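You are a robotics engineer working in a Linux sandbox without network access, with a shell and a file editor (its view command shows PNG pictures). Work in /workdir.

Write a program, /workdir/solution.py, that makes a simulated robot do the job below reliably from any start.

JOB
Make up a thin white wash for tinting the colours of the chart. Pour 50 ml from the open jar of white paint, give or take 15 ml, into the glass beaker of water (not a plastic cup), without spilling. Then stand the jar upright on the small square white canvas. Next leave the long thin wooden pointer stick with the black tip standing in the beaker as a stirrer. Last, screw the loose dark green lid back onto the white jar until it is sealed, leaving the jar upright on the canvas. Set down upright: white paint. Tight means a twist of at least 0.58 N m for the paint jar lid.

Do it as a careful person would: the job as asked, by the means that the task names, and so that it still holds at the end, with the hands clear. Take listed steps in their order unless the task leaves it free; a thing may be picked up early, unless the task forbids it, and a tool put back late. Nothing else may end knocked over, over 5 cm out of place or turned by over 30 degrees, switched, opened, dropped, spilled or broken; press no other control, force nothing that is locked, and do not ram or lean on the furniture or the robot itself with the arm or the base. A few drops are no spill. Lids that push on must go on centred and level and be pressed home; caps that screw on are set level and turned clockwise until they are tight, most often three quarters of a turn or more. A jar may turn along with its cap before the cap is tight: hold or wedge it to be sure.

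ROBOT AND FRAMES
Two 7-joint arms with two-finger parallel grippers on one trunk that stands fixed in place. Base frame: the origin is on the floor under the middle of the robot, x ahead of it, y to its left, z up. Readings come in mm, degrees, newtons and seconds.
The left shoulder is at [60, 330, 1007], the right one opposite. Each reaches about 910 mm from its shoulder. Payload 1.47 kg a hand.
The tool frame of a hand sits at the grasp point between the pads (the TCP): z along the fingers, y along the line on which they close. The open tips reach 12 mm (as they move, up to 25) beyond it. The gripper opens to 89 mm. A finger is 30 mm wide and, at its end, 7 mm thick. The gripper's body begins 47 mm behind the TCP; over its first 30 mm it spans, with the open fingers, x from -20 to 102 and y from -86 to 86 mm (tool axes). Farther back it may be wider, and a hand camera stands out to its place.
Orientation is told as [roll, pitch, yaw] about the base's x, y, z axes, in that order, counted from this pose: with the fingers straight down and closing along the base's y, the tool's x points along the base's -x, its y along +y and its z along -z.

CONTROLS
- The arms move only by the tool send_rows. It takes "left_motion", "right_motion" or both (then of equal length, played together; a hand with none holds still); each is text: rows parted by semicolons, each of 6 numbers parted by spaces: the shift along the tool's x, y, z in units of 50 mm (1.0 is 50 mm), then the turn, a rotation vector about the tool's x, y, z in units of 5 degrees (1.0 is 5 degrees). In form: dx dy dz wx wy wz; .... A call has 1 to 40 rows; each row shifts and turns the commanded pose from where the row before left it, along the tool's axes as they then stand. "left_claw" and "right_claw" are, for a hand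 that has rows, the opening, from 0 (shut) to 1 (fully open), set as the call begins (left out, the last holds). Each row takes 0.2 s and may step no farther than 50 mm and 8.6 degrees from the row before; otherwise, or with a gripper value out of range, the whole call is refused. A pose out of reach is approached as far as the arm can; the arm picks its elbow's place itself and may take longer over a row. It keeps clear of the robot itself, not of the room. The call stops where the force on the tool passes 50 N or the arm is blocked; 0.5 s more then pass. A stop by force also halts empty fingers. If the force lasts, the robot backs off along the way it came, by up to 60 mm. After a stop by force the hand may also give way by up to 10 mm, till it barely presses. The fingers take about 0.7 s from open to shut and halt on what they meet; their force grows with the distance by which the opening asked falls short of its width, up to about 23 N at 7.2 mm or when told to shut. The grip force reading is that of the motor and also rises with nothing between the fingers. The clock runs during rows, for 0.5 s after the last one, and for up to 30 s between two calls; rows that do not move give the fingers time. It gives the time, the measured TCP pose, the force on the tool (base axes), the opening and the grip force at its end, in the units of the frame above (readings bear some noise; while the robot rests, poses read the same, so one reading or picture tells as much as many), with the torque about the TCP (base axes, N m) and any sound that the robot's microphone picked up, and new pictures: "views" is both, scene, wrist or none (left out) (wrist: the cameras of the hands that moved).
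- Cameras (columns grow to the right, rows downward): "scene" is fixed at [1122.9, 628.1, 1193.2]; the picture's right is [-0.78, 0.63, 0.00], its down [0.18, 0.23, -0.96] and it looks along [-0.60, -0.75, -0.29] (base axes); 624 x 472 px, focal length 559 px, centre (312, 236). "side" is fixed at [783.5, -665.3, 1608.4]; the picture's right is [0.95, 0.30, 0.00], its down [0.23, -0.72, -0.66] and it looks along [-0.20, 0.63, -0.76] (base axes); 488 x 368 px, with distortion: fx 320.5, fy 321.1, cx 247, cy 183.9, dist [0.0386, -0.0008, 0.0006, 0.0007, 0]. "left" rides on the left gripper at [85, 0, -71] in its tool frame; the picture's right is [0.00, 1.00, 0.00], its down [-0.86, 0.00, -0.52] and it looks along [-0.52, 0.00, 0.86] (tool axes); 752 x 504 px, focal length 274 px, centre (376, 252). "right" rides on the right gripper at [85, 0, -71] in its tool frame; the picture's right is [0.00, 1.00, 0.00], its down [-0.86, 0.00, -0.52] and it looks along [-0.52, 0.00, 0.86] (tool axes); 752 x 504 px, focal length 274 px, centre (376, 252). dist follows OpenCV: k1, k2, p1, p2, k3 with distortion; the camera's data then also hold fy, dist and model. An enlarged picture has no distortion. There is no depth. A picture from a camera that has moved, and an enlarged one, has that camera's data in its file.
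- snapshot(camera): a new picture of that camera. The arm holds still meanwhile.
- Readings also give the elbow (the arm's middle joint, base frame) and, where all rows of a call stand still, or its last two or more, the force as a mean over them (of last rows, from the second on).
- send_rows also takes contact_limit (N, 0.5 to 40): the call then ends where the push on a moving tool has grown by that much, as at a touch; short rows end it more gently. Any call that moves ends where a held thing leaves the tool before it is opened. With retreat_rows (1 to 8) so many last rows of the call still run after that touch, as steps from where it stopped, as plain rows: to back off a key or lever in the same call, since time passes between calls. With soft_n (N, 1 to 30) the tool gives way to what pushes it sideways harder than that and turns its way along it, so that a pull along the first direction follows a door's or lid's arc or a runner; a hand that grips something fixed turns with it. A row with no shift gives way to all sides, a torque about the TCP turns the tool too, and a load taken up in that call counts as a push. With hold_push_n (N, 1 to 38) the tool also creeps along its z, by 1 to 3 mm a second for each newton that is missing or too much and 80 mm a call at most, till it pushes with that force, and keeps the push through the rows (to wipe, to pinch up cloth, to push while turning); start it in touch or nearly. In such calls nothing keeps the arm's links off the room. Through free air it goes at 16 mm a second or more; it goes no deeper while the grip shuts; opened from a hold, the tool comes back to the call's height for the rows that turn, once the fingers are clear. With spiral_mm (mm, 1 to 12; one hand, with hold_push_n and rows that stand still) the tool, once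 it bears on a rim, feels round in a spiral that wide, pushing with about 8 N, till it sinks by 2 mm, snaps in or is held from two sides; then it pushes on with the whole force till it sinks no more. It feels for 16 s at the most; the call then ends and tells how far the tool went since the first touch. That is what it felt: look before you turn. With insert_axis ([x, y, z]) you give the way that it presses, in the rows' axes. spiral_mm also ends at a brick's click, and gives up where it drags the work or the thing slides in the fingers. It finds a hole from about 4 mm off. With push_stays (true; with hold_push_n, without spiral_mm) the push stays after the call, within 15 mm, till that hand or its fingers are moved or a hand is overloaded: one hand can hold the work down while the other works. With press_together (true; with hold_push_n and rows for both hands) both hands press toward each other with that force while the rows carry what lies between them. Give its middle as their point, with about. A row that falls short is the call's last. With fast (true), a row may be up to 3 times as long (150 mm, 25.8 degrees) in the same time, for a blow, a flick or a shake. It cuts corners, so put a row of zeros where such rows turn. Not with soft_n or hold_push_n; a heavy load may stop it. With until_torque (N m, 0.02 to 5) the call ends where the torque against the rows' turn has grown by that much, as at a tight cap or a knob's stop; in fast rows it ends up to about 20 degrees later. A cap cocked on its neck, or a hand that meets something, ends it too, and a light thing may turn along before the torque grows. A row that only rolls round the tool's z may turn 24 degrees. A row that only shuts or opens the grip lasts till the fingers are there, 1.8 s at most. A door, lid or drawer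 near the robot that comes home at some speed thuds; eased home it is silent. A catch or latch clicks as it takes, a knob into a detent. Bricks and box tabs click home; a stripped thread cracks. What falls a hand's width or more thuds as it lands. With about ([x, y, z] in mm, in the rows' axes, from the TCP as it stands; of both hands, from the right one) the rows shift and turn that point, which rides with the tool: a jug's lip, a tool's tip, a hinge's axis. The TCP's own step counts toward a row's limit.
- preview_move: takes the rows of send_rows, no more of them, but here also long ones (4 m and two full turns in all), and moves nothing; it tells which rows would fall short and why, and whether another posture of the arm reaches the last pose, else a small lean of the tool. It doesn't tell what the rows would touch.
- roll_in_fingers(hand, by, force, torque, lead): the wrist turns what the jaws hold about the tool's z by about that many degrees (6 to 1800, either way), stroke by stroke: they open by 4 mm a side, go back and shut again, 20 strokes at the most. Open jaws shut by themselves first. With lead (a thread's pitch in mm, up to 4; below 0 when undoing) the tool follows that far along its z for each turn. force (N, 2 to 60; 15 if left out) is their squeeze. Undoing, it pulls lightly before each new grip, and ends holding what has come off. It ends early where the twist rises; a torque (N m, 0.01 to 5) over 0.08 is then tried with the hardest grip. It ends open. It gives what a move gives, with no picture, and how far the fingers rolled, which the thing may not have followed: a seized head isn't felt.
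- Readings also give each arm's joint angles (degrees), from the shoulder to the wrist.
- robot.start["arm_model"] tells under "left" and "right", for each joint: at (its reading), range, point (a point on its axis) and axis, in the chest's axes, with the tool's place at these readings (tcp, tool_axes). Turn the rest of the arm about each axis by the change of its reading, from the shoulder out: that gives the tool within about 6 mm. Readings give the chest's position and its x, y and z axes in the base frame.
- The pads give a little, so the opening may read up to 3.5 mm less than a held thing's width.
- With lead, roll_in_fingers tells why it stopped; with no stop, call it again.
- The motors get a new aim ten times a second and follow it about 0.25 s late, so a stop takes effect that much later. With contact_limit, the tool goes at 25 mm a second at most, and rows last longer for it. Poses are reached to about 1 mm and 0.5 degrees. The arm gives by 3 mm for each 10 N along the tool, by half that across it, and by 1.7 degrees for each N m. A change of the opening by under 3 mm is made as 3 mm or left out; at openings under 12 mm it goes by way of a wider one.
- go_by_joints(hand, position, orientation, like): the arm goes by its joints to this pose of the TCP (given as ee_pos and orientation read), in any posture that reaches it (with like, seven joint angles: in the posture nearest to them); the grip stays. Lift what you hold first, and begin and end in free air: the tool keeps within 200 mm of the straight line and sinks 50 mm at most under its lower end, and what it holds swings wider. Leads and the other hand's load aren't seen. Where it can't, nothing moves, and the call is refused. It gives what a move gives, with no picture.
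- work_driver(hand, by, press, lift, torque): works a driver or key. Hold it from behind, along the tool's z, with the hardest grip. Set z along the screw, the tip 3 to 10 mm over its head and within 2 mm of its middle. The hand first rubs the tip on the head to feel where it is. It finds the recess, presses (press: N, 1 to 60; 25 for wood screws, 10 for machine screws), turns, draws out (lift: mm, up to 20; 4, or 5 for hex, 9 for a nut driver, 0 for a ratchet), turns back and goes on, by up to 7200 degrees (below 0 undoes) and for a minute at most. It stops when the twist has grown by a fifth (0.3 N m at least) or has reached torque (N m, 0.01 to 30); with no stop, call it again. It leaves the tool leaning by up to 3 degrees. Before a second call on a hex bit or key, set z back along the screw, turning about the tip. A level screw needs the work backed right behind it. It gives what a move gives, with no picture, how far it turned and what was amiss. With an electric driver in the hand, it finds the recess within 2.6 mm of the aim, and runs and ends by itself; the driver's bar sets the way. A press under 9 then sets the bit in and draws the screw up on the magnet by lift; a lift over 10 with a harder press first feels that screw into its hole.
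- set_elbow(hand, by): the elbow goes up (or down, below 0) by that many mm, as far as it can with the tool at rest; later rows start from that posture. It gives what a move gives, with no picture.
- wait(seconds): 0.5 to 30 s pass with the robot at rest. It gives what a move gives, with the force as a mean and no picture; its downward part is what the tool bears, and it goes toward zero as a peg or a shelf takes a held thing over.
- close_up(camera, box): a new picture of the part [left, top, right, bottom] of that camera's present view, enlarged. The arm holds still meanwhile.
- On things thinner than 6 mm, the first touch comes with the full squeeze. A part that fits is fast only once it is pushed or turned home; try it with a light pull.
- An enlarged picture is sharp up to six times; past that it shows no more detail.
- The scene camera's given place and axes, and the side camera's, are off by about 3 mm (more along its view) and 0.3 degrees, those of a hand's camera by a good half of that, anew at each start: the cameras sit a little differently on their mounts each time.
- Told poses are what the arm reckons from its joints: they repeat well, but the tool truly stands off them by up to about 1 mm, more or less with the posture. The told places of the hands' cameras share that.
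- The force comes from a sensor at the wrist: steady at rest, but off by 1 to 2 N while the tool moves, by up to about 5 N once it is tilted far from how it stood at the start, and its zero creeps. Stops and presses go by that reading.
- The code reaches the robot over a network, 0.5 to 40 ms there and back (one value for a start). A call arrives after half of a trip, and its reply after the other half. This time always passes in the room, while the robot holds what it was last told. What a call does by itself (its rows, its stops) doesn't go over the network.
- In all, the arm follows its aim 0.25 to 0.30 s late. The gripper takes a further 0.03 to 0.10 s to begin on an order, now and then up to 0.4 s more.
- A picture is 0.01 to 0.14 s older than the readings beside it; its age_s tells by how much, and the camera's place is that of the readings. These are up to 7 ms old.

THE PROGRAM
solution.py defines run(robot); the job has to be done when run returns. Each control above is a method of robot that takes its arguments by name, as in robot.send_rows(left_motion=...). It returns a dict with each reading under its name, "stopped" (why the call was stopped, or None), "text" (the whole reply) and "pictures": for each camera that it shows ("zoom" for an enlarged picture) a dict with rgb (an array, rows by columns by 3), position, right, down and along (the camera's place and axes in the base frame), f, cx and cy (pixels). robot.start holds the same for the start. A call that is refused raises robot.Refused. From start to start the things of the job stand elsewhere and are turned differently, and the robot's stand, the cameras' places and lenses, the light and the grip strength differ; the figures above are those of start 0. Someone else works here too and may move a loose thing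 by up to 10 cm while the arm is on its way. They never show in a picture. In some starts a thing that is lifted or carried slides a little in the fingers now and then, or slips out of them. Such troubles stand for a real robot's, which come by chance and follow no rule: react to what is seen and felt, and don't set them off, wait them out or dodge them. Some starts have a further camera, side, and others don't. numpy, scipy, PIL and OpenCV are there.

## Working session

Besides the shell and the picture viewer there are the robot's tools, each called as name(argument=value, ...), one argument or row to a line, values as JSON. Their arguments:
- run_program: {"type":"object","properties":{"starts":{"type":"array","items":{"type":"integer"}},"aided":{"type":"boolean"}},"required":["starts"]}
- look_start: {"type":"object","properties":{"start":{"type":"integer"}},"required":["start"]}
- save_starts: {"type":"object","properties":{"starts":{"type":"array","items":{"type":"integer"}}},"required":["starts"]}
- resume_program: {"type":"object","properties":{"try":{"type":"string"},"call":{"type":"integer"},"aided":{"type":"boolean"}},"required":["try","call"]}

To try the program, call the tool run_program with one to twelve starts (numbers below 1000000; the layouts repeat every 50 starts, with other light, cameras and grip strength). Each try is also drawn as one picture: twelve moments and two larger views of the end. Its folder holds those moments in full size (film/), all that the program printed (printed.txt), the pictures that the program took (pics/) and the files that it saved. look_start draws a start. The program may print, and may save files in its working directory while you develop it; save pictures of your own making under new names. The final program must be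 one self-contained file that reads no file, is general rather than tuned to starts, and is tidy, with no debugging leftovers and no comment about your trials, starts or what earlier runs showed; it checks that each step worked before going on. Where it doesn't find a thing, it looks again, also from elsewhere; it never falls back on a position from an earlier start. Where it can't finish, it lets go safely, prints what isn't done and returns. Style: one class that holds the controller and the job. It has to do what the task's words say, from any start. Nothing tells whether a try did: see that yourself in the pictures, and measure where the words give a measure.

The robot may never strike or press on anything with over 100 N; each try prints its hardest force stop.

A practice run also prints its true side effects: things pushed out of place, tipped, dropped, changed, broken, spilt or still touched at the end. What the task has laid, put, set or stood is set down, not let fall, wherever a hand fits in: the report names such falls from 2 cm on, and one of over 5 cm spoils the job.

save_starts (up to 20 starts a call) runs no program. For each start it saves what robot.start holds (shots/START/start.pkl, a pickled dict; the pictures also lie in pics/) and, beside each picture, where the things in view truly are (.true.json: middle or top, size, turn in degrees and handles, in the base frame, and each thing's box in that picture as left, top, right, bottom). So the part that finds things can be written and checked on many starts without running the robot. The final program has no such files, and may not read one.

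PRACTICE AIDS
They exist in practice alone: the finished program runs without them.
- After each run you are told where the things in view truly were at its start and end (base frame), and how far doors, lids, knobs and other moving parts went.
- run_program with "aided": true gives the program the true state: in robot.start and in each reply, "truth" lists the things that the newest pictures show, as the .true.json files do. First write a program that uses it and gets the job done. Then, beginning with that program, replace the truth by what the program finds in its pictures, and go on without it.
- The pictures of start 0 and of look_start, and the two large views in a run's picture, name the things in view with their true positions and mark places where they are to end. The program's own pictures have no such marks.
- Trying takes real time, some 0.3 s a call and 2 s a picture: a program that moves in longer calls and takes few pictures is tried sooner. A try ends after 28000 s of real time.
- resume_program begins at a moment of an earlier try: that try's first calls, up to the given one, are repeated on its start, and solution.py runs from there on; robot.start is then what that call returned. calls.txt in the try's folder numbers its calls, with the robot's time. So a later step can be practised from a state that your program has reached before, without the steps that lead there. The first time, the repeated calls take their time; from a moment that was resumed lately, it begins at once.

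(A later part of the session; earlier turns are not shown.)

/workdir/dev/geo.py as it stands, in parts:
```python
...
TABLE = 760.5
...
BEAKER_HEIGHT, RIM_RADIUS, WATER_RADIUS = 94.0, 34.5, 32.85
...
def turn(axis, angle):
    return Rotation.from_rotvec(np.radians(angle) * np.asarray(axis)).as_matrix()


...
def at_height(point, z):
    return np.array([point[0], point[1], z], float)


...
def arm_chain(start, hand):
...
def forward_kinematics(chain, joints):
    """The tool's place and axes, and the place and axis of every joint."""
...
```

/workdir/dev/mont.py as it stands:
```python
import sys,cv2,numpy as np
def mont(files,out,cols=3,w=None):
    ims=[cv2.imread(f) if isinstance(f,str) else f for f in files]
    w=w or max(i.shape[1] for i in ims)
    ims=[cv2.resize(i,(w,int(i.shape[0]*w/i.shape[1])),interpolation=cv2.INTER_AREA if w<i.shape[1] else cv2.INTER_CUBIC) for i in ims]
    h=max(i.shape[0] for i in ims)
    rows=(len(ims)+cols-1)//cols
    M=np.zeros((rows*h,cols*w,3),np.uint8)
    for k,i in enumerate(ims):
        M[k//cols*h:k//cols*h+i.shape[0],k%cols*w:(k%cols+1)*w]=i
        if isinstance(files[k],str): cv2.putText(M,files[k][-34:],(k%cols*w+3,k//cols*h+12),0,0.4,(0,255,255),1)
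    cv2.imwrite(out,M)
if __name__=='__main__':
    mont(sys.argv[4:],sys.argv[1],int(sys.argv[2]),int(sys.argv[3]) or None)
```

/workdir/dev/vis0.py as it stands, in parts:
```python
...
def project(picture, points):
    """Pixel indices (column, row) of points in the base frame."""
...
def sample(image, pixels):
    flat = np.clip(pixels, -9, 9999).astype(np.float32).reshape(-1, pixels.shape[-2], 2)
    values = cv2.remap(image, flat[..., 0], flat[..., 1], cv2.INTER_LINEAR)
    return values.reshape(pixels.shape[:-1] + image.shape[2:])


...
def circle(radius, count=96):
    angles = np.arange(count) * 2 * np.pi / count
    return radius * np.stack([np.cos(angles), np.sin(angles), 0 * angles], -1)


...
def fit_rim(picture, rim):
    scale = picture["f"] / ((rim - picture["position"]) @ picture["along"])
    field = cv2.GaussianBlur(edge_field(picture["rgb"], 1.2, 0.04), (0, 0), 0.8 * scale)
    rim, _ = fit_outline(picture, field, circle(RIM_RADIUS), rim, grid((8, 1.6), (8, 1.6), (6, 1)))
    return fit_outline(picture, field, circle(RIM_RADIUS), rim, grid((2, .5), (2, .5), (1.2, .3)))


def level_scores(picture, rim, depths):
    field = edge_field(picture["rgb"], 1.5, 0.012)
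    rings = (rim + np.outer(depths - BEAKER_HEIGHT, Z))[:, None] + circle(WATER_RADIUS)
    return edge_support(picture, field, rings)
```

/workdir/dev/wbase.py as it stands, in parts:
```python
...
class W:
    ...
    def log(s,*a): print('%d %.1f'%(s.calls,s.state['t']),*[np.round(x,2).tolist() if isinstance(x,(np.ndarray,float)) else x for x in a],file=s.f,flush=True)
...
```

View /workdir/v/a.png

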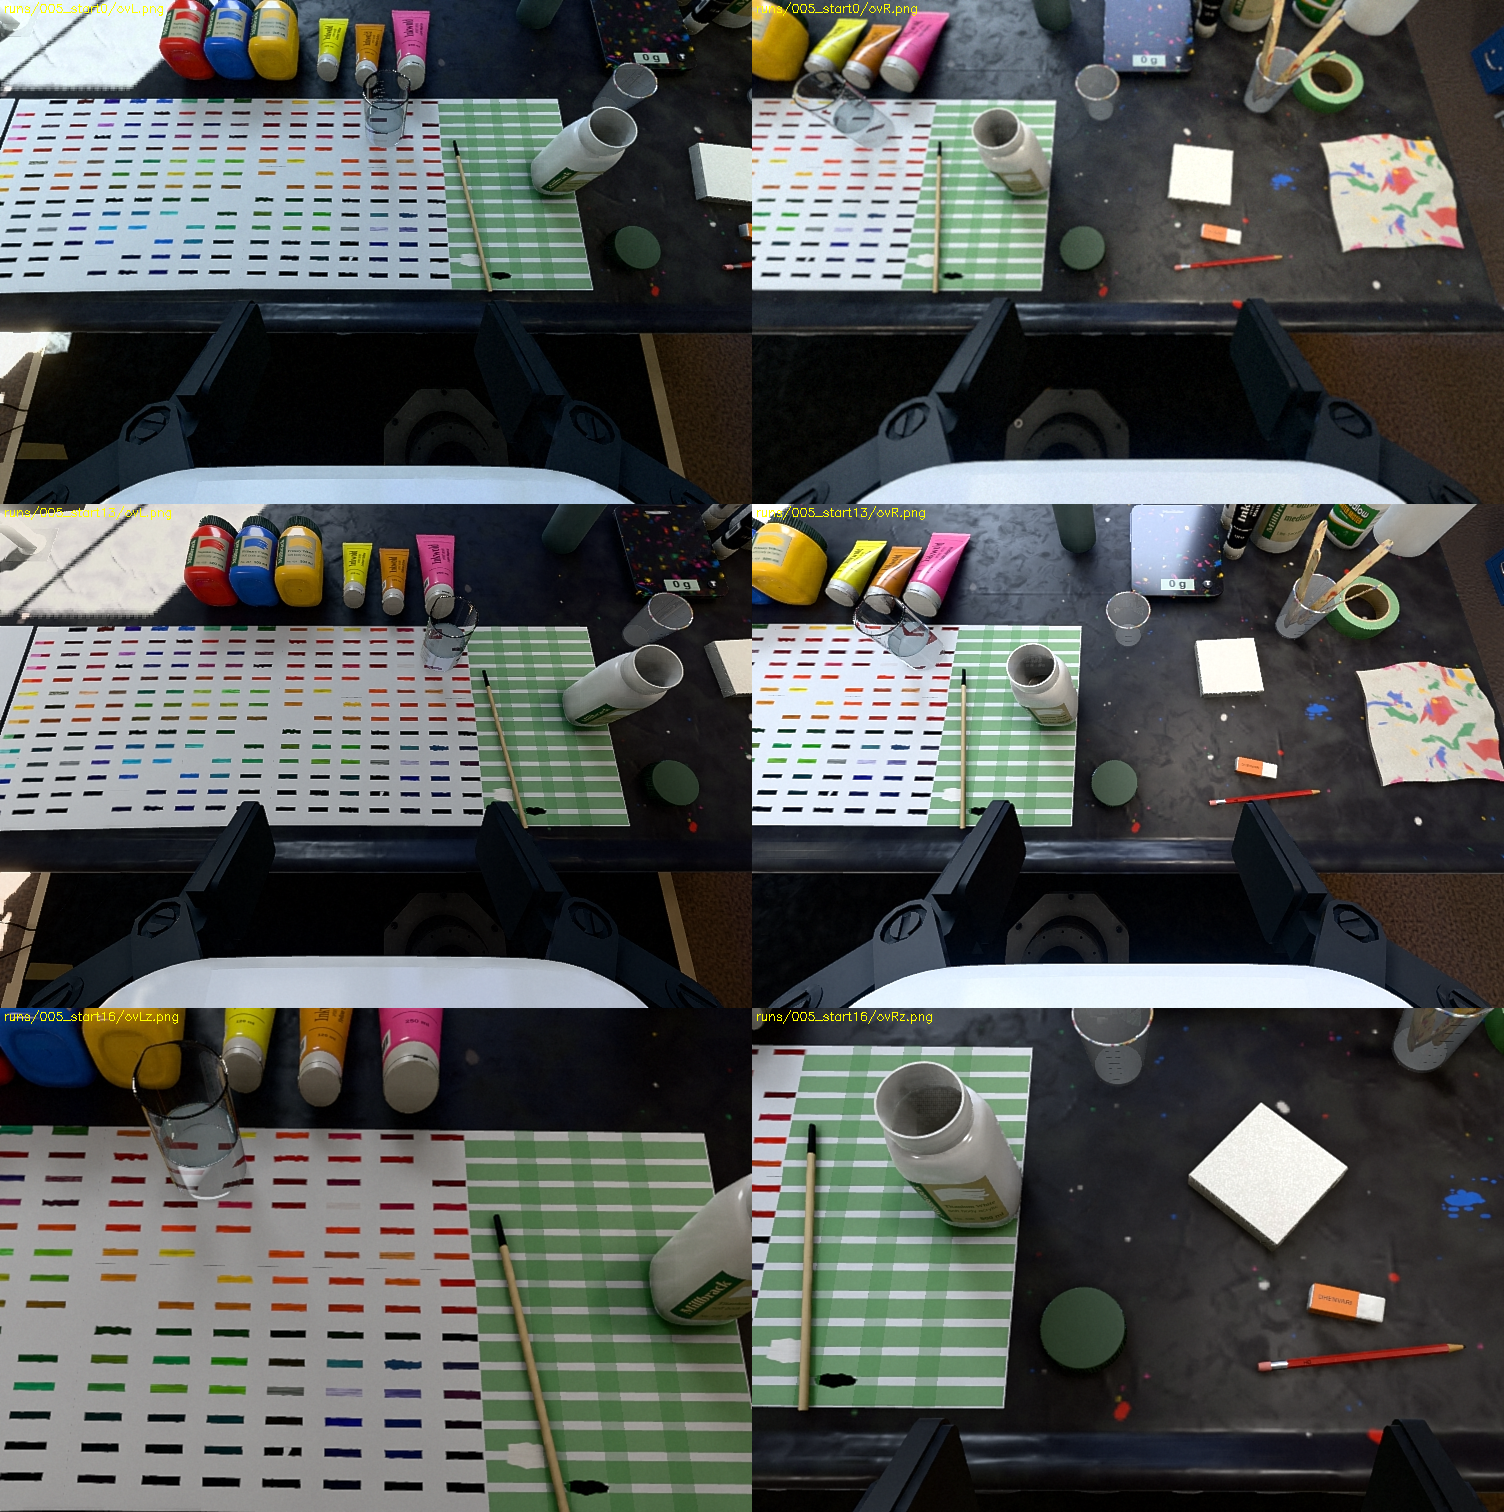

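```bash
cd /workdir; cat > dev/data.py <<'E'
import pickle,glob,os,cv2,numpy as np
J,BK,CV,ST,LD='white paint jar','brush water pot','mini canvas','pointer stick','paint jar lid'
def load(d,n):
    if not os.path.exists(f'{d}/{n}.pkl'): return None
    p=pickle.load(open(f'{d}/{n}.pkl','rb')); p['rgb']=cv2.imread(f'{d}/{n}.png')[...,::-1].copy(); return p
def runs(k='005'): return sorted(glob.glob(f'/workdir/runs/{k}_*'),key=lambda s:int(s.split('start')[1]))
def C(p,n): return np.array(p['T'][n]['centre'])
np.set_printoptions(precision=1,suppress=True,linewidth=220)
E
cat > dev/t.py <<'E'
from data import *
for d in runs():
    out=[]
    for th,ns in ((J,'j1d carry tilted upright put0a j2d cv1 put1a'),(ST,'st3 st4 st5 st6'),(LD,'ld2 ld3')):
        for n in ns.split():
            p=load(d,n)
            if p: P,R=p['pose']; out.append('%s%s'%(n[:4],str((R.T@(C(p,th)-P)).round().astype(int).tolist()).replace(' ','')+('t%d'%p['T'][th]['tilt'] if p['T'][th]['tilt'] else '')))
    print(d[-7:],' '.join(out))
E
python3 dev/t.py; grep -B6 -A3 "left the tool" runs/005_start{5,14}/log.txt -h | cut -c1-170;  python3 dev/mont.py v/a.png 3 620 runs/005_start0/{j1a,j1b,j1d,tilted,bk1,cv1,put1b,top0,ld3}.png
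```

```text
_start0 j1d[8,-1,5] carr[8,-1,4] tilt[6,-1,5]t64 upri[8,-2,4] put0[9,-1,5] j2d[9,0,5] cv1[9,0,5] put1[9,0,5] st3[-36,1,24]t2 st4[-35,-1,25]t70 st5[-35,-1,24]t70 st6[-35,-2,25]t63 ld2[0,0,13] ld3[0,0,12]
_start3 j1d[9,0,5] carr[9,0,5] tilt[9,0,5]t70 upri[9,0,5] cv1[10,0,5] put1[10,0,5] st3[-36,0,24] st4[-36,0,24]t70 st5[-36,0,24]t70 st6[-37,0,25]t63 ld2[0,0,12] ld3[0,0,13]
_start4 j1d[9,0,4] carr[7,1,5] tilt[7,-2,5]t60 upri[8,0,4]t1 put0[9,0,5] j2d[9,0,5] cv1[9,0,5] put1[9,0,4] st3[-36,0,24]t2 st4[-35,-1,24]t70 st5[-35,-1,24]t70 st6[-35,0,23]t64 ld2[0,0,12] ld3[0,0,12]
_start5 j1d[9,0,6] carr[3,0,6]t1 tilt[2,0,6]t67 upri[2,-1,6]t1 cv1[-1,0,5]t2 put1[-2,0,5]t2 st3[-36,1,84] st4[-293,165,23] st5[-334,165,-90] st6[-229,165,-102] ld2[0,1,11] ld3[0,0,12]
_start7 j1d[9,0,6] carr[9,-1,5] tilt[9,0,5]t65 upri[8,0,5] cv1[10,-1,6] put1[9,0,5] st3[-36,0,23]t1 st4[-36,0,24]t70 st5[-36,-1,24]t70 st6[-37,0,24]t63 ld2[0,0,13] ld3[0,1,12]
_start8 j1d[9,0,5] carr[9,0,4] tilt[9,0,5]t60 upri[10,0,5] cv1[10,0,4] put1[9,0,4] st3[-37,0,24] st4[-35,0,24]t70 st5[-36,0,25]t70 st6[-36,0,24]t64 ld2[0,0,13] ld3[0,1,13]
_start9 j1d[8,0,5] carr[7,0,5] tilt[6,0,5]t63 upri[6,0,6] put0[2,0,7] j2d[9,0,4] cv1[9,-1,4] put1[5,0,5] st3[-36,-1,24] st4[-37,0,25]t71 st5[-37,-1,24]t71 st6[-37,1,25]t64 ld2[0,0,12] ld3[0,1,13]
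start10 j1d[9,0,4] carr[9,1,5]t1 tilt[10,0,5]t65 upri[9,-1,5] cv1[9,1,4]t1 put1[9,0,5] st3[-36,0,24] st4[-36,0,24]t70 st5[-36,0,23]t70 st6[-36,0,24]t64 ld2[0,0,12] ld3[0,0,13]
start13 j1d[9,0,5] carr[8,0,4]t1 tilt[8,-1,4]t65 upri[8,0,3] put0[9,0,4] j2d[8,0,5] cv1[9,0,5] put1[9,0,5] st3[-36,0,24] st4[-36,0,24]t70 st5[-35,0,24]t70 st6[-36,0,24]t63 ld2[0,0,12] ld3[0,0,12]
start14 j1d[9,1,4] carr[8,0,4]t1 tilt[0,-1,8]t61 upri[-2,0,9]t2 put0[-1,0,9] j2d[8,0,4] cv1[9,0,5] put1[9,0,5] st3[-32,1,84] st4[-294,147,19] st5[-335,146,-96] st6[-232,146,-107] ld2[0,0,12] ld3[-1,1,12]
start16 j1d[9,0,4] carr[9,-1,4] tilt[9,0,5]t66 upri[8,0,5] put0[9,0,4] j2d[9,0,5] cv1[9,0,5]t1 put1[8,-1,5] st3[-37,0,23]t1 st4[-38,-1,23]t70 st5[-38,0,23]t70 st6[-38,-1,23]t63 ld2[0,1,11] ld3[0,0,11]
start17 j1d[9,0,5] carr[9,0,5] tilt[9,0,4]t66 upri[9,1,5] put0[8,0,5] j2d[8,1,4] cv1[8,1,4]t1 put1[8,1,5] st3[-37,0,24] st4[-36,0,24]t70 st5[-36,0,24]t70 st6[-36,0,24]t63 ld2[0,0,12]t1 ld3[0,0,12]t1
68 75.2   TEXT ['2.03 times; it has an f, cx and cy of its own']
69 79.5 travel left [570.35, 89.99, 898.5] [25.0, 21.0, 0.0, 100.0, 0.0, 58.0, -147.0] [24.2, 21.4, 1.2, 100.5, -0.5, 58.0, -146.5] [-0.25, -0.29, 0.6]
71 81.1 mv left [570.2, 90.3, 813.0]  err [-0.2, 0.3, -0.5] 0.1 j [24, 28, 2, 105, -1, 46, -146] F [-0.1, 0.3, -0.1] [-0.04, -0.04, 0.03] w 30.8
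73 81.9 mv left [571.0, 89.5, 800.7]  err [0.6, -0.5, 0.2] 0.2 j [25, 30, 0, 105, 0, 45, -147] F [0.2, 0.1, -0.3] [-0.01, 0.03, 0.01] w 30.8
74 83.2 mv left [570.5, 89.8, 788.0]  err [0.1, -0.2, -0.5] 0.1 j [25, 31, 0, 106, 0, 43, -147] F [0.2, 0.2, -0.7] [-0.04, 0.03, 0.02] w 30.8
75 84.4 mv left [570.1, 90.1, 788.9]  err [-0.3, 0.1, 0.4] 0.1 j [25, 31, 0, 106, 0, 43, -147] F [0.2, 0.1, -0.7] [-0.01, 0.03, 0.01] w 6.9
76 85.7   TEXT ['stopped in row 4 (left hand): the held thing left the tool; the commanded pose is now the measured one']
76 85.7 mv left [570.1, 90.1, 849.4]  err [-0.3, 0.1, 0.9] 0.2 j [25, 25, 1, 104, 0, 51, -147] F [0.4, -0.1, 0.1] [0.0, 0.08, -0.01] w 0.0
77 85.7   tr pointer stick [606.0, 96.0, 765.0] 8.0 0
78 87.3 mv left [570.3, 89.4, 941.1]  err [-0.1, -0.6, 1.1] 0.0 j [24, 19, 2, 97, -1, 64, -146] F [-0.3, 0.7, -0.5] [-0.11, -0.05, -0.01] w 0.0
--
98 107.3   TEXT ['2.03 times; it has an f, cx and cy of its own']
99 111.7 travel left [570.35, 139.99, 898.5] [20.0, 18.0, 0.0, 106.0, 0.0, 57.0, -152.0] [20.6, 17.9, -0.1, 105.5, 0.1, 56.6, -151.7] [-0.25, 0.01, 0.0]
101 113.3 mv left [570.4, 139.9, 813.7]  err [0.0, -0.1, 0.2] 0.1 j [20, 25, 1, 110, 0, 45, -151] F [-0.2, 0.2, -0.1] [-0.03, -0.05, 0.0] w 30.9
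103 114.1 mv left [570.6, 140.2, 800.9]  err [0.2, 0.2, 0.4] 0.1 j [20, 27, 1, 110, 0, 43, -151] F [-0.3, -0.3, 0.1] [0.04, -0.05, 0.0] w 30.9
104 115.5 mv left [570.2, 140.5, 789.0]  err [-0.2, 0.5, 0.5] 0.1 j [20, 28, 1, 111, -1, 42, -151] F [-0.3, 0.0, 0.1] [0.0, -0.06, 0.0] w 30.9
105 116.7 mv left [570.1, 140.5, 788.9]  err [-0.3, 0.5, 0.4] 0.1 j [20, 28, 1, 111, -1, 42, -151] F [-0.4, 0.0, 0.1] [0.0, -0.06, 0.0] w 6.8
106 118.0   TEXT ['stopped in row 4 (left hand): the held thing left the tool; the commanded pose is now the measured one']
106 118.0 mv left [570.1, 139.8, 848.6]  err [-0.3, -0.2, 0.1] 0.1 j [19, 22, 2, 109, -1, 50, -151] F [-0.2, -0.4, 0.0] [0.06, -0.03, 0.01] w 0.0
107 118.0   tr pointer stick [602.0, 145.0, 765.0] 8.0 0
108 119.6 mv left [570.4, 140.3, 939.9]  err [0.0, 0.3, -0.1] 0.0 j [18, 16, 2, 102, -1, 63, -151] F [-0.2, 0.1, -0.1] [-0.02, -0.03, -0.01] w 0.0
```

View /workdir/v/a.png

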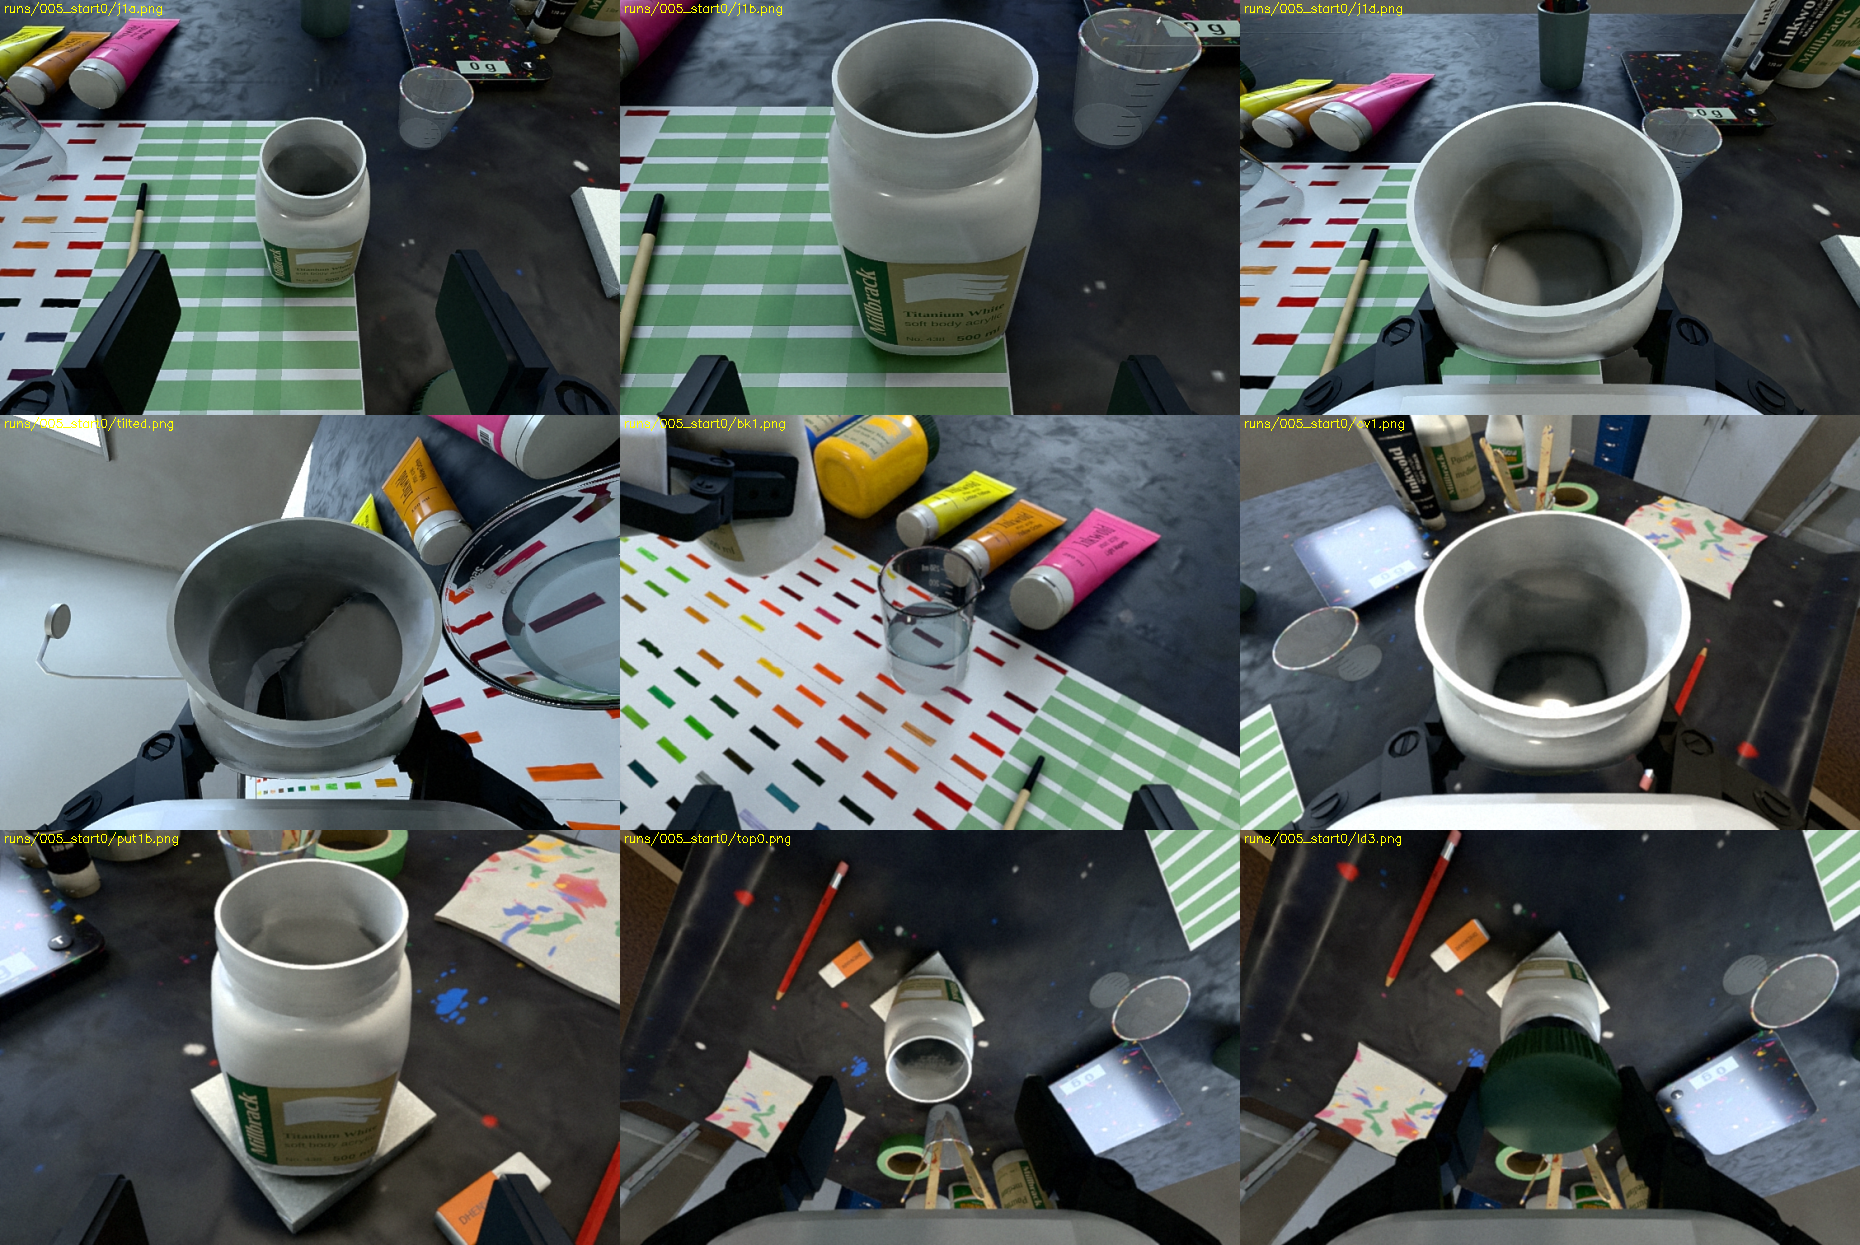

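```bash
cd /workdir; grep -h "^10 \|^12 " runs/006_start{13,0}/log.txt | cut -c1-200; cat > dev/t.py <<'E'
exec(open('dev/geo.py').read())
import pickle
np.set_printoptions(precision=0,suppress=True,linewidth=200)
st=pickle.load(open(f'shots/13/start.pkl','rb')); ch=arm_chain(st,'right')
import re
L=open('runs/006_start13/log.txt').read().split('\n')
a=eval(re.search(r' j (\[.*?\])',[l for l in L if l.startswith('10 ')][0]).group(1)); b=[46.4,23.2,-1.7,135.6,54.5,-51.4,-18.1]
for u in np.linspace(0,1,11):
    p,R,_,_=forward_kinematics(ch,np.array(a)*(1-u)+np.array(b)*u); print(p,R[:,2]*100,p+48*R[:,1])
E
python3 dev/t.py
```

```text
10 20.1 mv right [712.1, -360.5, 907.0]  err [-0.6, 0.5, -2.0] 0.1 j [-2, 40, -2, 70, 1, 70, 43] F [0.0, 0.0, 0.2] [-0.01, 0.01, 0.0] w 89.0
12 23.2   TRUTH white paint jar [635.0, -78.0, 825.0] -112.0 0
12 23.2 travel right [570.65, -100.0, 929.17] [45.0, 23.0, 0.0, 135.0, 55.0, -52.0, -19.0] [46.4, 23.2, -1.7, 135.6, 54.5, -51.4, -18.1] [-0.25, -0.5, 0.33]
10 19.0 mv right [707.6, -330.9, 906.6]  err [-0.3, 1.0, -2.2] 0.0 j [1, 38, -1, 72, 1, 69, 45] F [0.0, 0.1, 0.0] [-0.02, -0.02, -0.01] w 88.3
12 22.0   TRUTH white paint jar [701.0, -32.0, 825.0] -117.0 0
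12 22.0 travel right [620.65, -50.0, 929.17] [46.0, 33.0, 0.0, 117.0, 62.0, -48.0, -29.0] [46.4, 32.6, -0.6, 117.0, 62.6, -47.3, -29.6] [0.05, -0.2, 0.13]
[ 711. -369.  907.] [  -0.   -1. -100.] [ 676. -402.  907.]
[ 732. -299.  896.] [ 13.   8. -99.] [ 703. -336.  889.]
[ 743. -234.  890.] [ 24.  15. -96.] [ 719. -274.  878.]
[ 744. -178.  887.] [ 35.  22. -91.] [ 726. -220.  871.]
[ 737. -133.  887.] [ 45.  26. -86.] [ 724. -175.  868.]
[ 723. -100.  888.] [ 54.  27. -79.] [ 715. -143.  868.]
[703. -80. 891.] [ 63.  26. -73.] [ 698. -123.  871.]
[677. -71. 895.] [ 72.  22. -66.] [ 675. -115.  878.]
[645. -72. 902.] [ 79.  16. -59.] [ 645. -119.  889.]
[610. -83. 913.] [ 86.   9. -51.] [ 610. -130.  905.]
[ 570. -100.  929.] [ 91.   0. -41.] [ 570. -148.  929.]
```

```bash
cd /workdir; cat > dev/t.py <<'E'
exec(open('dev/geo.py').read()); exec(open('dev/vis0.py').read())
from data import *
from mont import mont
ims=[]
for s,ns in ((0,'p00 p09 p11 p12 p14 q2'),(17,'p00 p08 p10 p11 q1 q2'),(14,'p00 p09 p10 p12 q1 q2'),(3,'p00 p06 p08 p09 q1 q2')):
    for n in ns.split():
        p=load(f'runs/005_start{s}',n); b=at_height(C(p,BK),TABLE+52); u=project(p,b).astype(int); r=int(p['f']*62/((b-p['position'])@p['along']))
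        im=cv2.getRectSubPix(p['rgb'][...,::-1].copy(),(int(1.6*r),2*r),tuple(map(float,u))); cv2.putText(im,f'{s} {n}',(3,20),0,.7,(0,255,255),2); ims.append(im)
mont(ims,'v/a.png',6,310)
E
python3 dev/t.py
```

```text
(no output)
```

View /workdir/v/a.png

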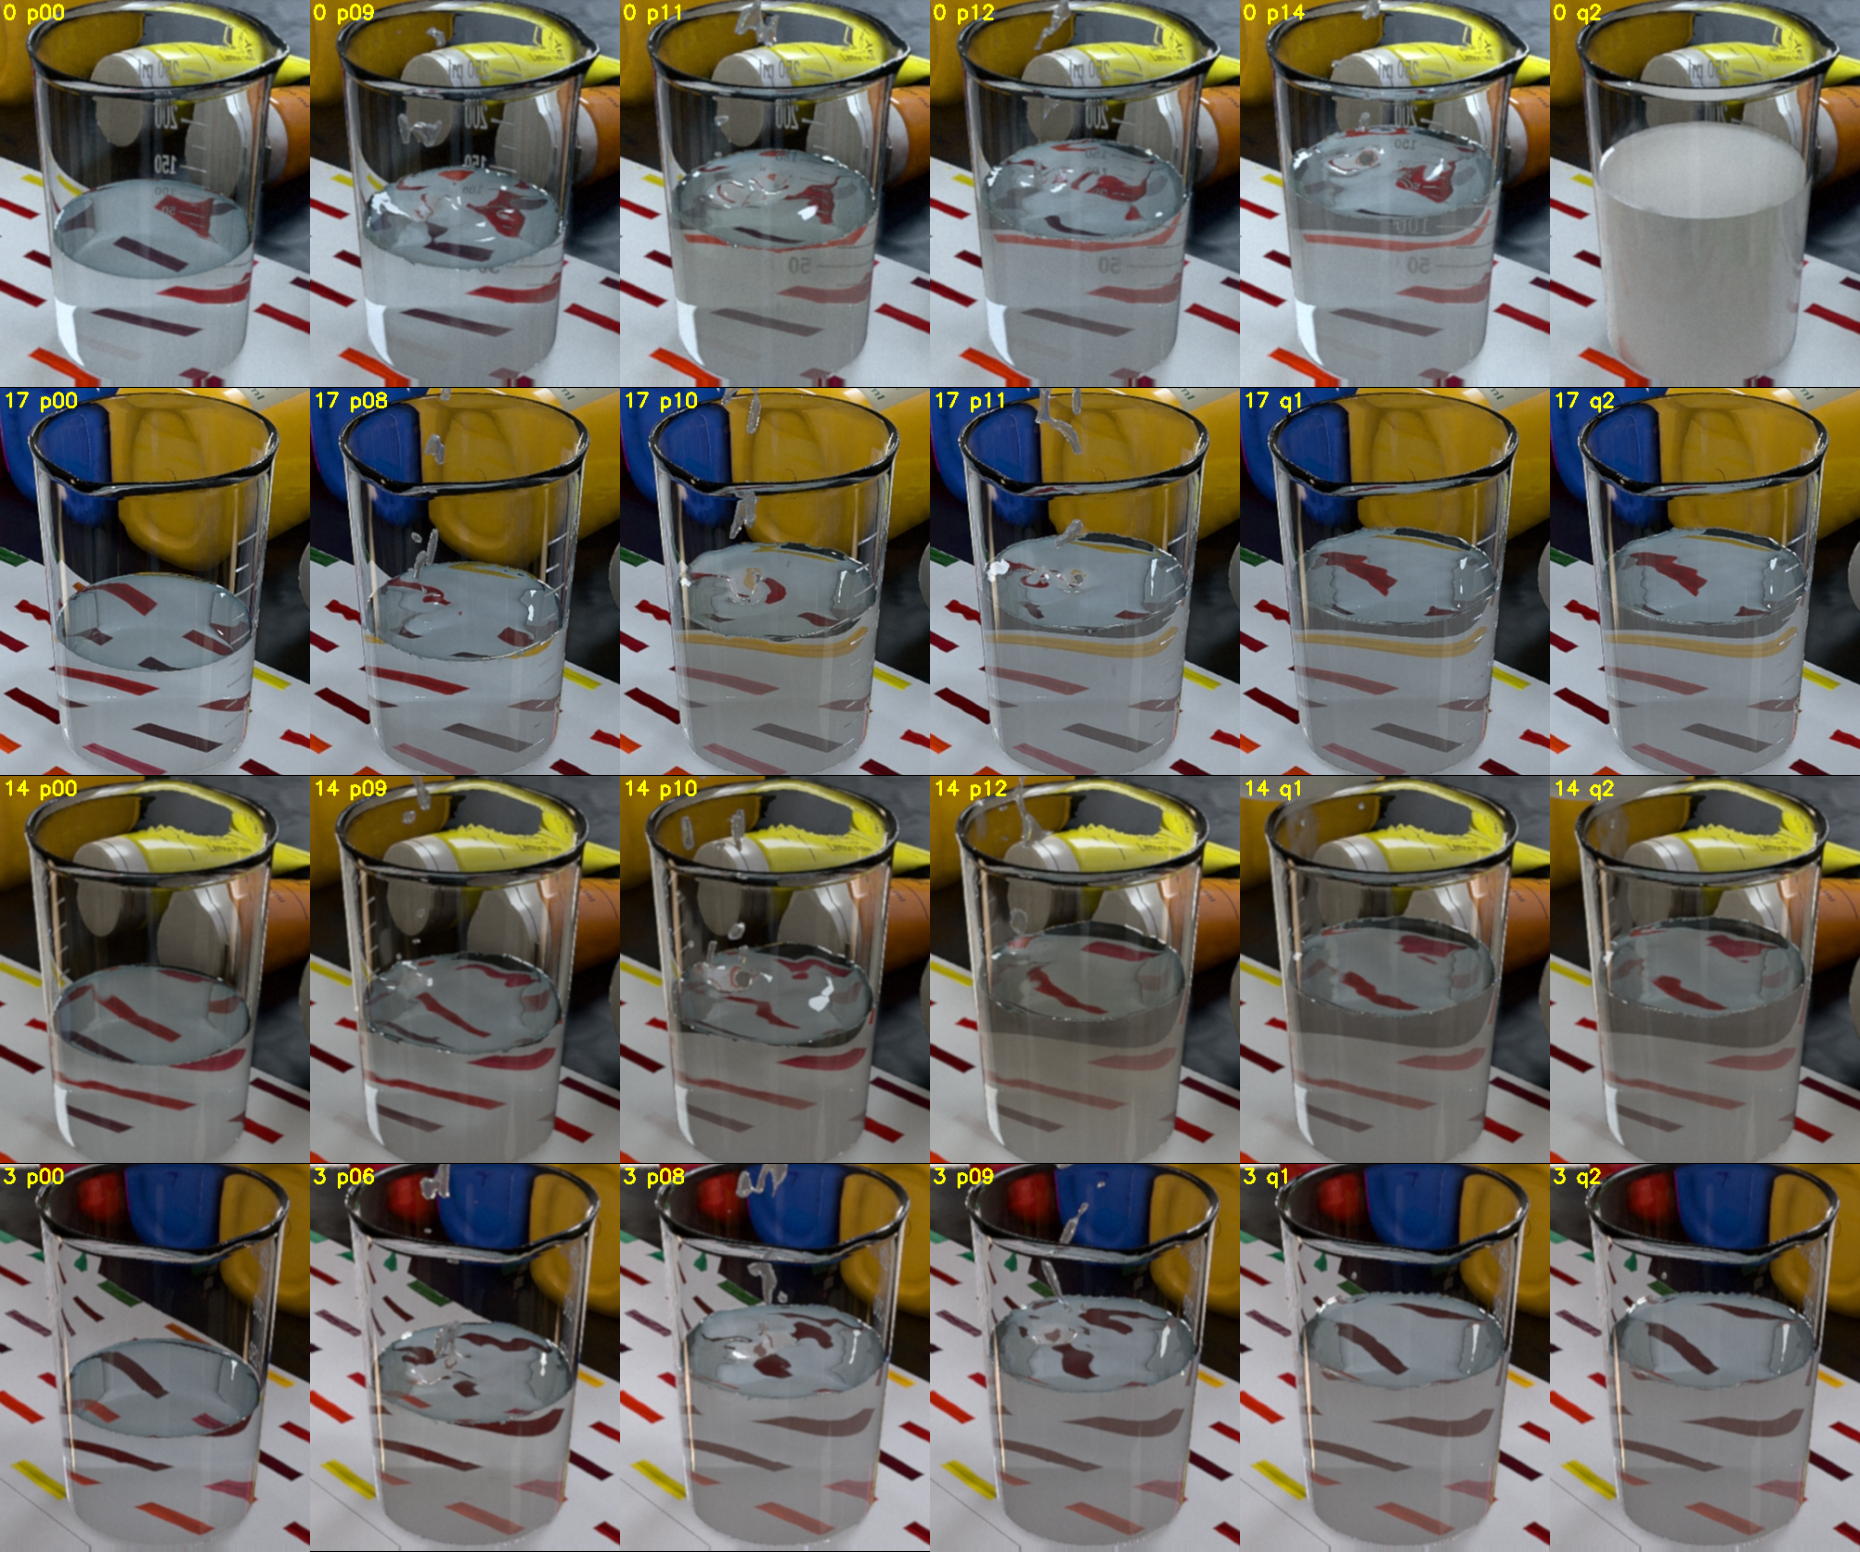

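```bash
cd /workdir; cat > dev/lv3.py <<'E'
exec(open('dev/geo.py').read()); exec(open('dev/vis0.py').read())
from data import *
from mont import mont
def logimg(p,b): return cv2.GaussianBlur(np.log(p['rgb'].astype(np.float32)+25),(0,0),b)
dep=np.arange(30,70,0.25)
ims=[]
for d in runs():
    ns=sorted(os.path.basename(f)[:-4] for f in glob.glob(d+'/p[0-9][0-9].pkl'))+['q0','q1','q2']
    ref=load(d,'p00'); rim,_=fit_rim(ref,at_height(C(ref,BK),TABLE+94))
    to=at_height(ref['position']-rim,0); to/=np.linalg.norm(to); c=circle(1)@to
    wf=np.maximum(c,0); wf/=wf.sum(); wb=np.maximum(-c,0); wb/=wb.sum()
    rings=(rim+np.outer(dep-94,Z))[:,None]+circle(WATER_RADIUS)
    S0=sample(logimg(ref,1.5),project(ref,rings)); cols=[[],[],[],[],[]]; out=[]
    for n in ns:
        p=load(d,n); S=sample(logimg(p,1.5),project(p,rings)); E=level_scores(p,rim,dep)
        D=S-S0; D-=np.median(D[dep>60][:,c<0].reshape(-1,3),0)
        ch=np.clip(np.linalg.norm(D,axis=-1)/0.35,0,1)
        step=lambda a,s:ndimage.gaussian_filter1d(a,s/0.25,axis=0,order=1,mode='nearest')*s/0.25*2.5
        B=-step(ch,1.2)@wb
        K=np.clip(step(S[...,2]-S[...,0],1.0)/0.08,-1,1)@wf
        F=ndimage.gaussian_filter1d(E@wf,2); Bk=ndimage.gaussian_filter1d(E@wb,2)
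        tot=F+B+0.3*K
        for col,v in zip(cols,(F,Bk,B,K,tot/1.8)): col.append(v)
        out.append('%.1f'%dep[tot.argmax()])
    print(d[-7:],' '.join(out))
    im=np.hstack([np.pad(np.array(v).T[::-1],((0,0),(0,19-len(ns))),constant_values=0) for v in cols])
    im=cv2.applyColorMap(cv2.resize((np.clip(im,0,1)*255).astype(np.uint8),None,fx=6,fy=2,interpolation=0),cv2.COLORMAP_INFERNO); cv2.putText(im,d[-7:],(3,15),0,.5,(255,255,255)); ims.append(im)
mont(ims,'v/a.png',3)
E
python3 dev/lv3.py
```

```text
_start0 40.0 40.0 40.0 40.0 40.0 40.0 40.0 41.8 41.8 44.0 46.8 51.0 53.8 57.0 59.0 60.2 59.2 59.2
_start3 41.2 41.0 41.0 41.0 42.5 43.2 46.5 50.0 53.2 55.8 57.8 57.2 57.2
_start4 40.8 40.8 40.8 40.8 40.8 40.8 43.5 44.0 43.8 46.2 52.5 56.0 58.0 56.5 56.5
_start5 40.5 40.5 40.8 40.8 42.8 44.0 47.0 50.0 54.5 55.8 54.8 54.8
_start7 40.8 40.8 40.8 40.8 40.8 42.2 42.8 44.5 47.2 51.8 54.5 56.5 56.5 56.2
_start8 41.0 41.2 41.0 41.0 41.0 41.0 41.0 43.2 44.8 47.5 50.0 55.2 57.2 57.2 56.0
_start9 41.0 41.0 41.0 41.0 41.0 41.0 41.0 43.5 44.5 48.5 52.5 55.2 56.8 55.5 55.5
start10 40.2 40.2 40.2 40.2 40.2 40.2 40.2 43.0 42.5 45.0 50.5 54.2 55.8 54.5 54.5
start13 39.2 39.5 39.2 39.2 39.2 42.2 40.5 42.0 44.5 50.5 53.8 55.2 54.0 54.0
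start14 40.5 40.5 40.5 40.5 40.5 40.5 40.5 41.8 42.2 44.8 47.8 51.0 54.0 56.0 55.8 55.8
start16 40.2 40.2 40.2 40.2 40.2 42.5 42.8 45.8 48.8 52.8 55.5 57.2 57.0 55.8
start17 41.0 41.2 41.0 41.0 41.0 41.0 42.2 43.0 45.0 48.2 52.0 55.0 56.8 56.2 56.2
```

View /workdir/v/a.png

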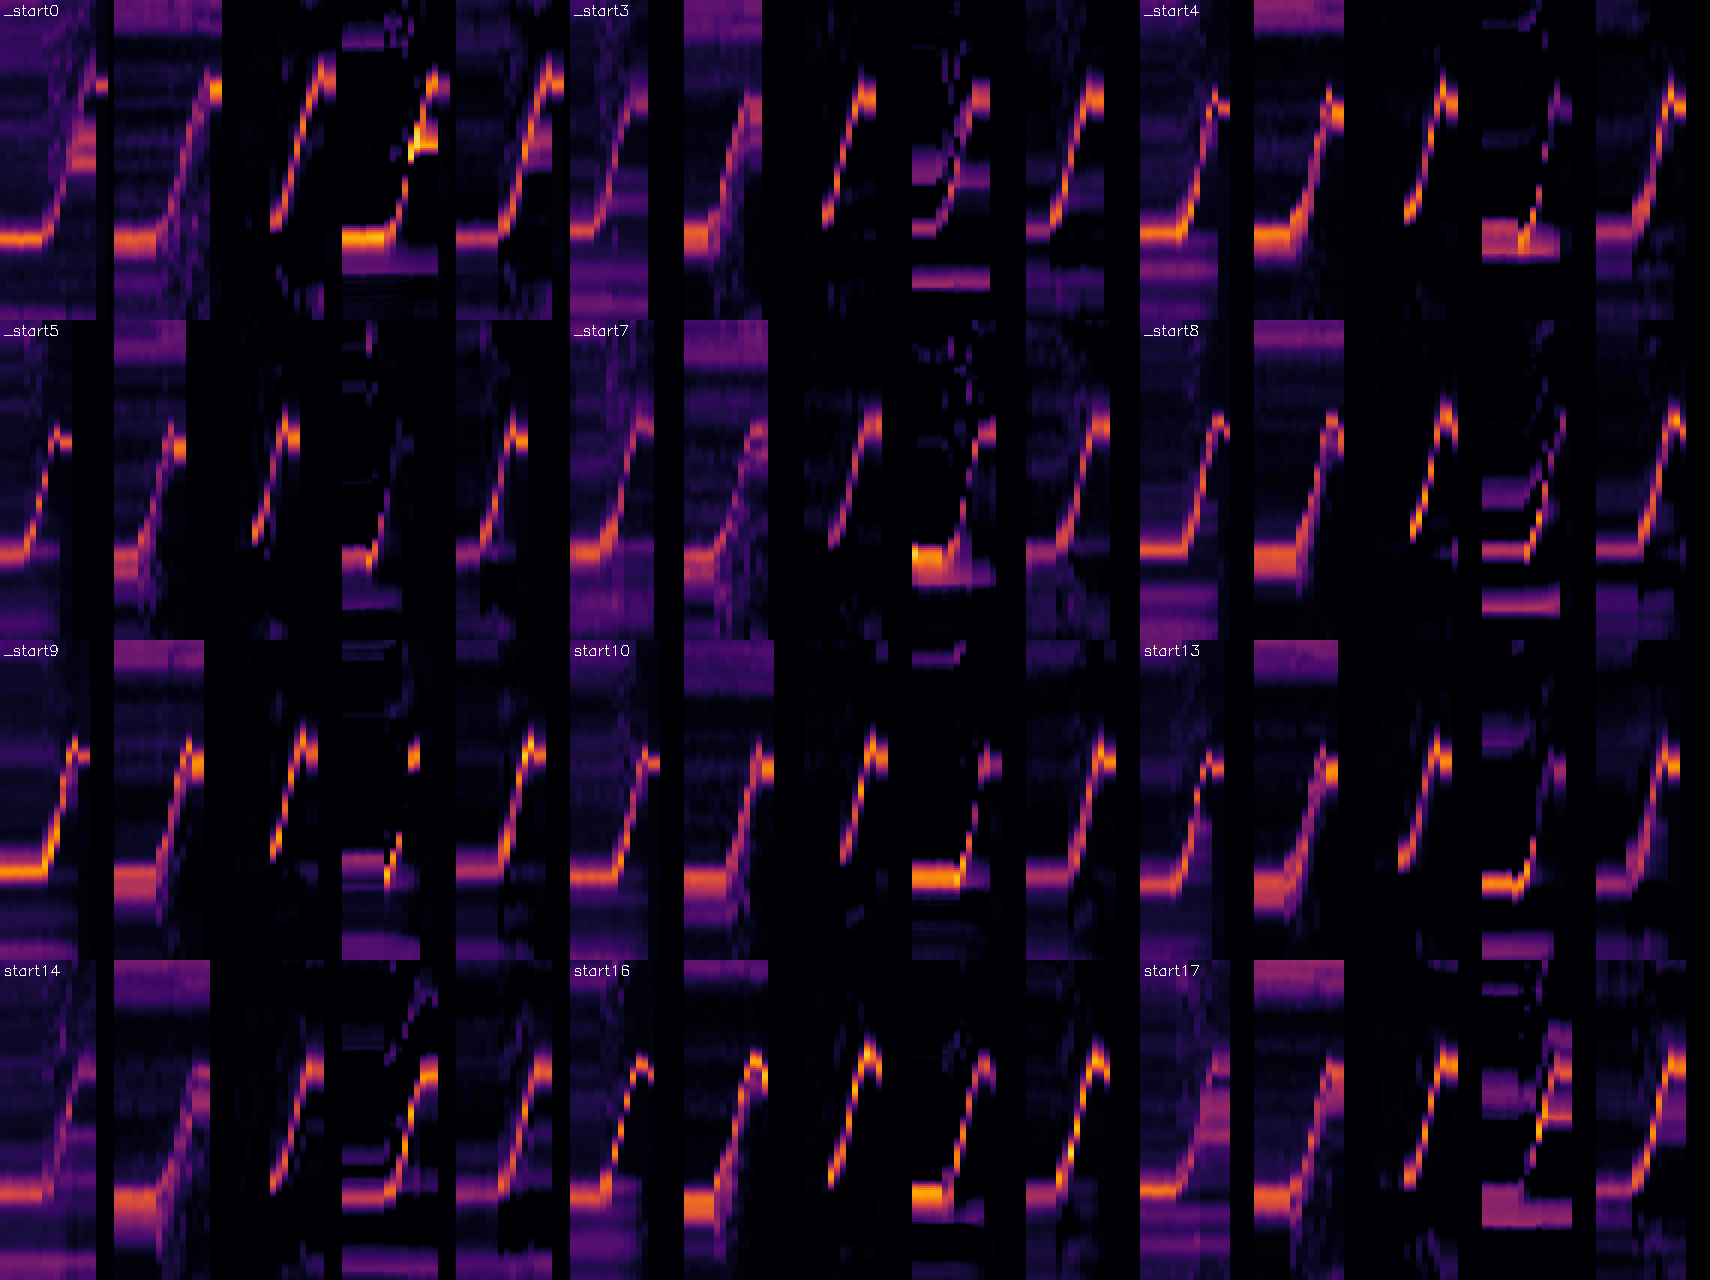

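```bash
cd /workdir; cat > dev/t.py <<'E'
exec(open('dev/geo.py').read()); exec(open('dev/vis0.py').read())
from data import *
from mont import mont
def sup(half,yaw,n=3.5,count=96):
    c=circle(1,count); r=(np.abs(c[:,0])**n+np.abs(c[:,1])**n)**(-1/n); return (half*c*r[:,None])@turn(Z,yaw).T
def draw(im,p,pts,col=(0,0,255)):
    for u in project(p,pts): cv2.circle(im,(int(u[0]*16),int(u[1]*16)),14,col,-1,cv2.LINE_AA,4)
ims=[]
for s,n in ((0,'j1b'),(16,'ovRz'),(10,'put1b'),(10,'top1')):
    p=load(f'runs/005_start{s}',n); im=p['rgb'][...,::-1].copy(); c=C(p,J); f=at_height(c,760.8 if c[2]<830 else 776); y=p['T'][J]['yaw']
    for z in (3,60,95): draw(im,p,f+z*Z+sup(36.5,y,count=48))
    draw(im,p,f+126.5*Z+circle(29.5,32)); ims.append(im)
for s,n in ((10,'ld1'),(10,'ld2')):
    p=load(f'runs/005_start{s}',n); im=(255*(p['rgb'][...,::-1]/255)**0.7).astype(np.uint8).copy(); c=C(p,LD)
    for z in (-10.5,10.5): draw(im,p,c+z*Z+circle(34,32))
    ims.append(im)
mont(ims,'v/a.png',2)
E
python3 dev/t.py
```

```text
(no output)
```

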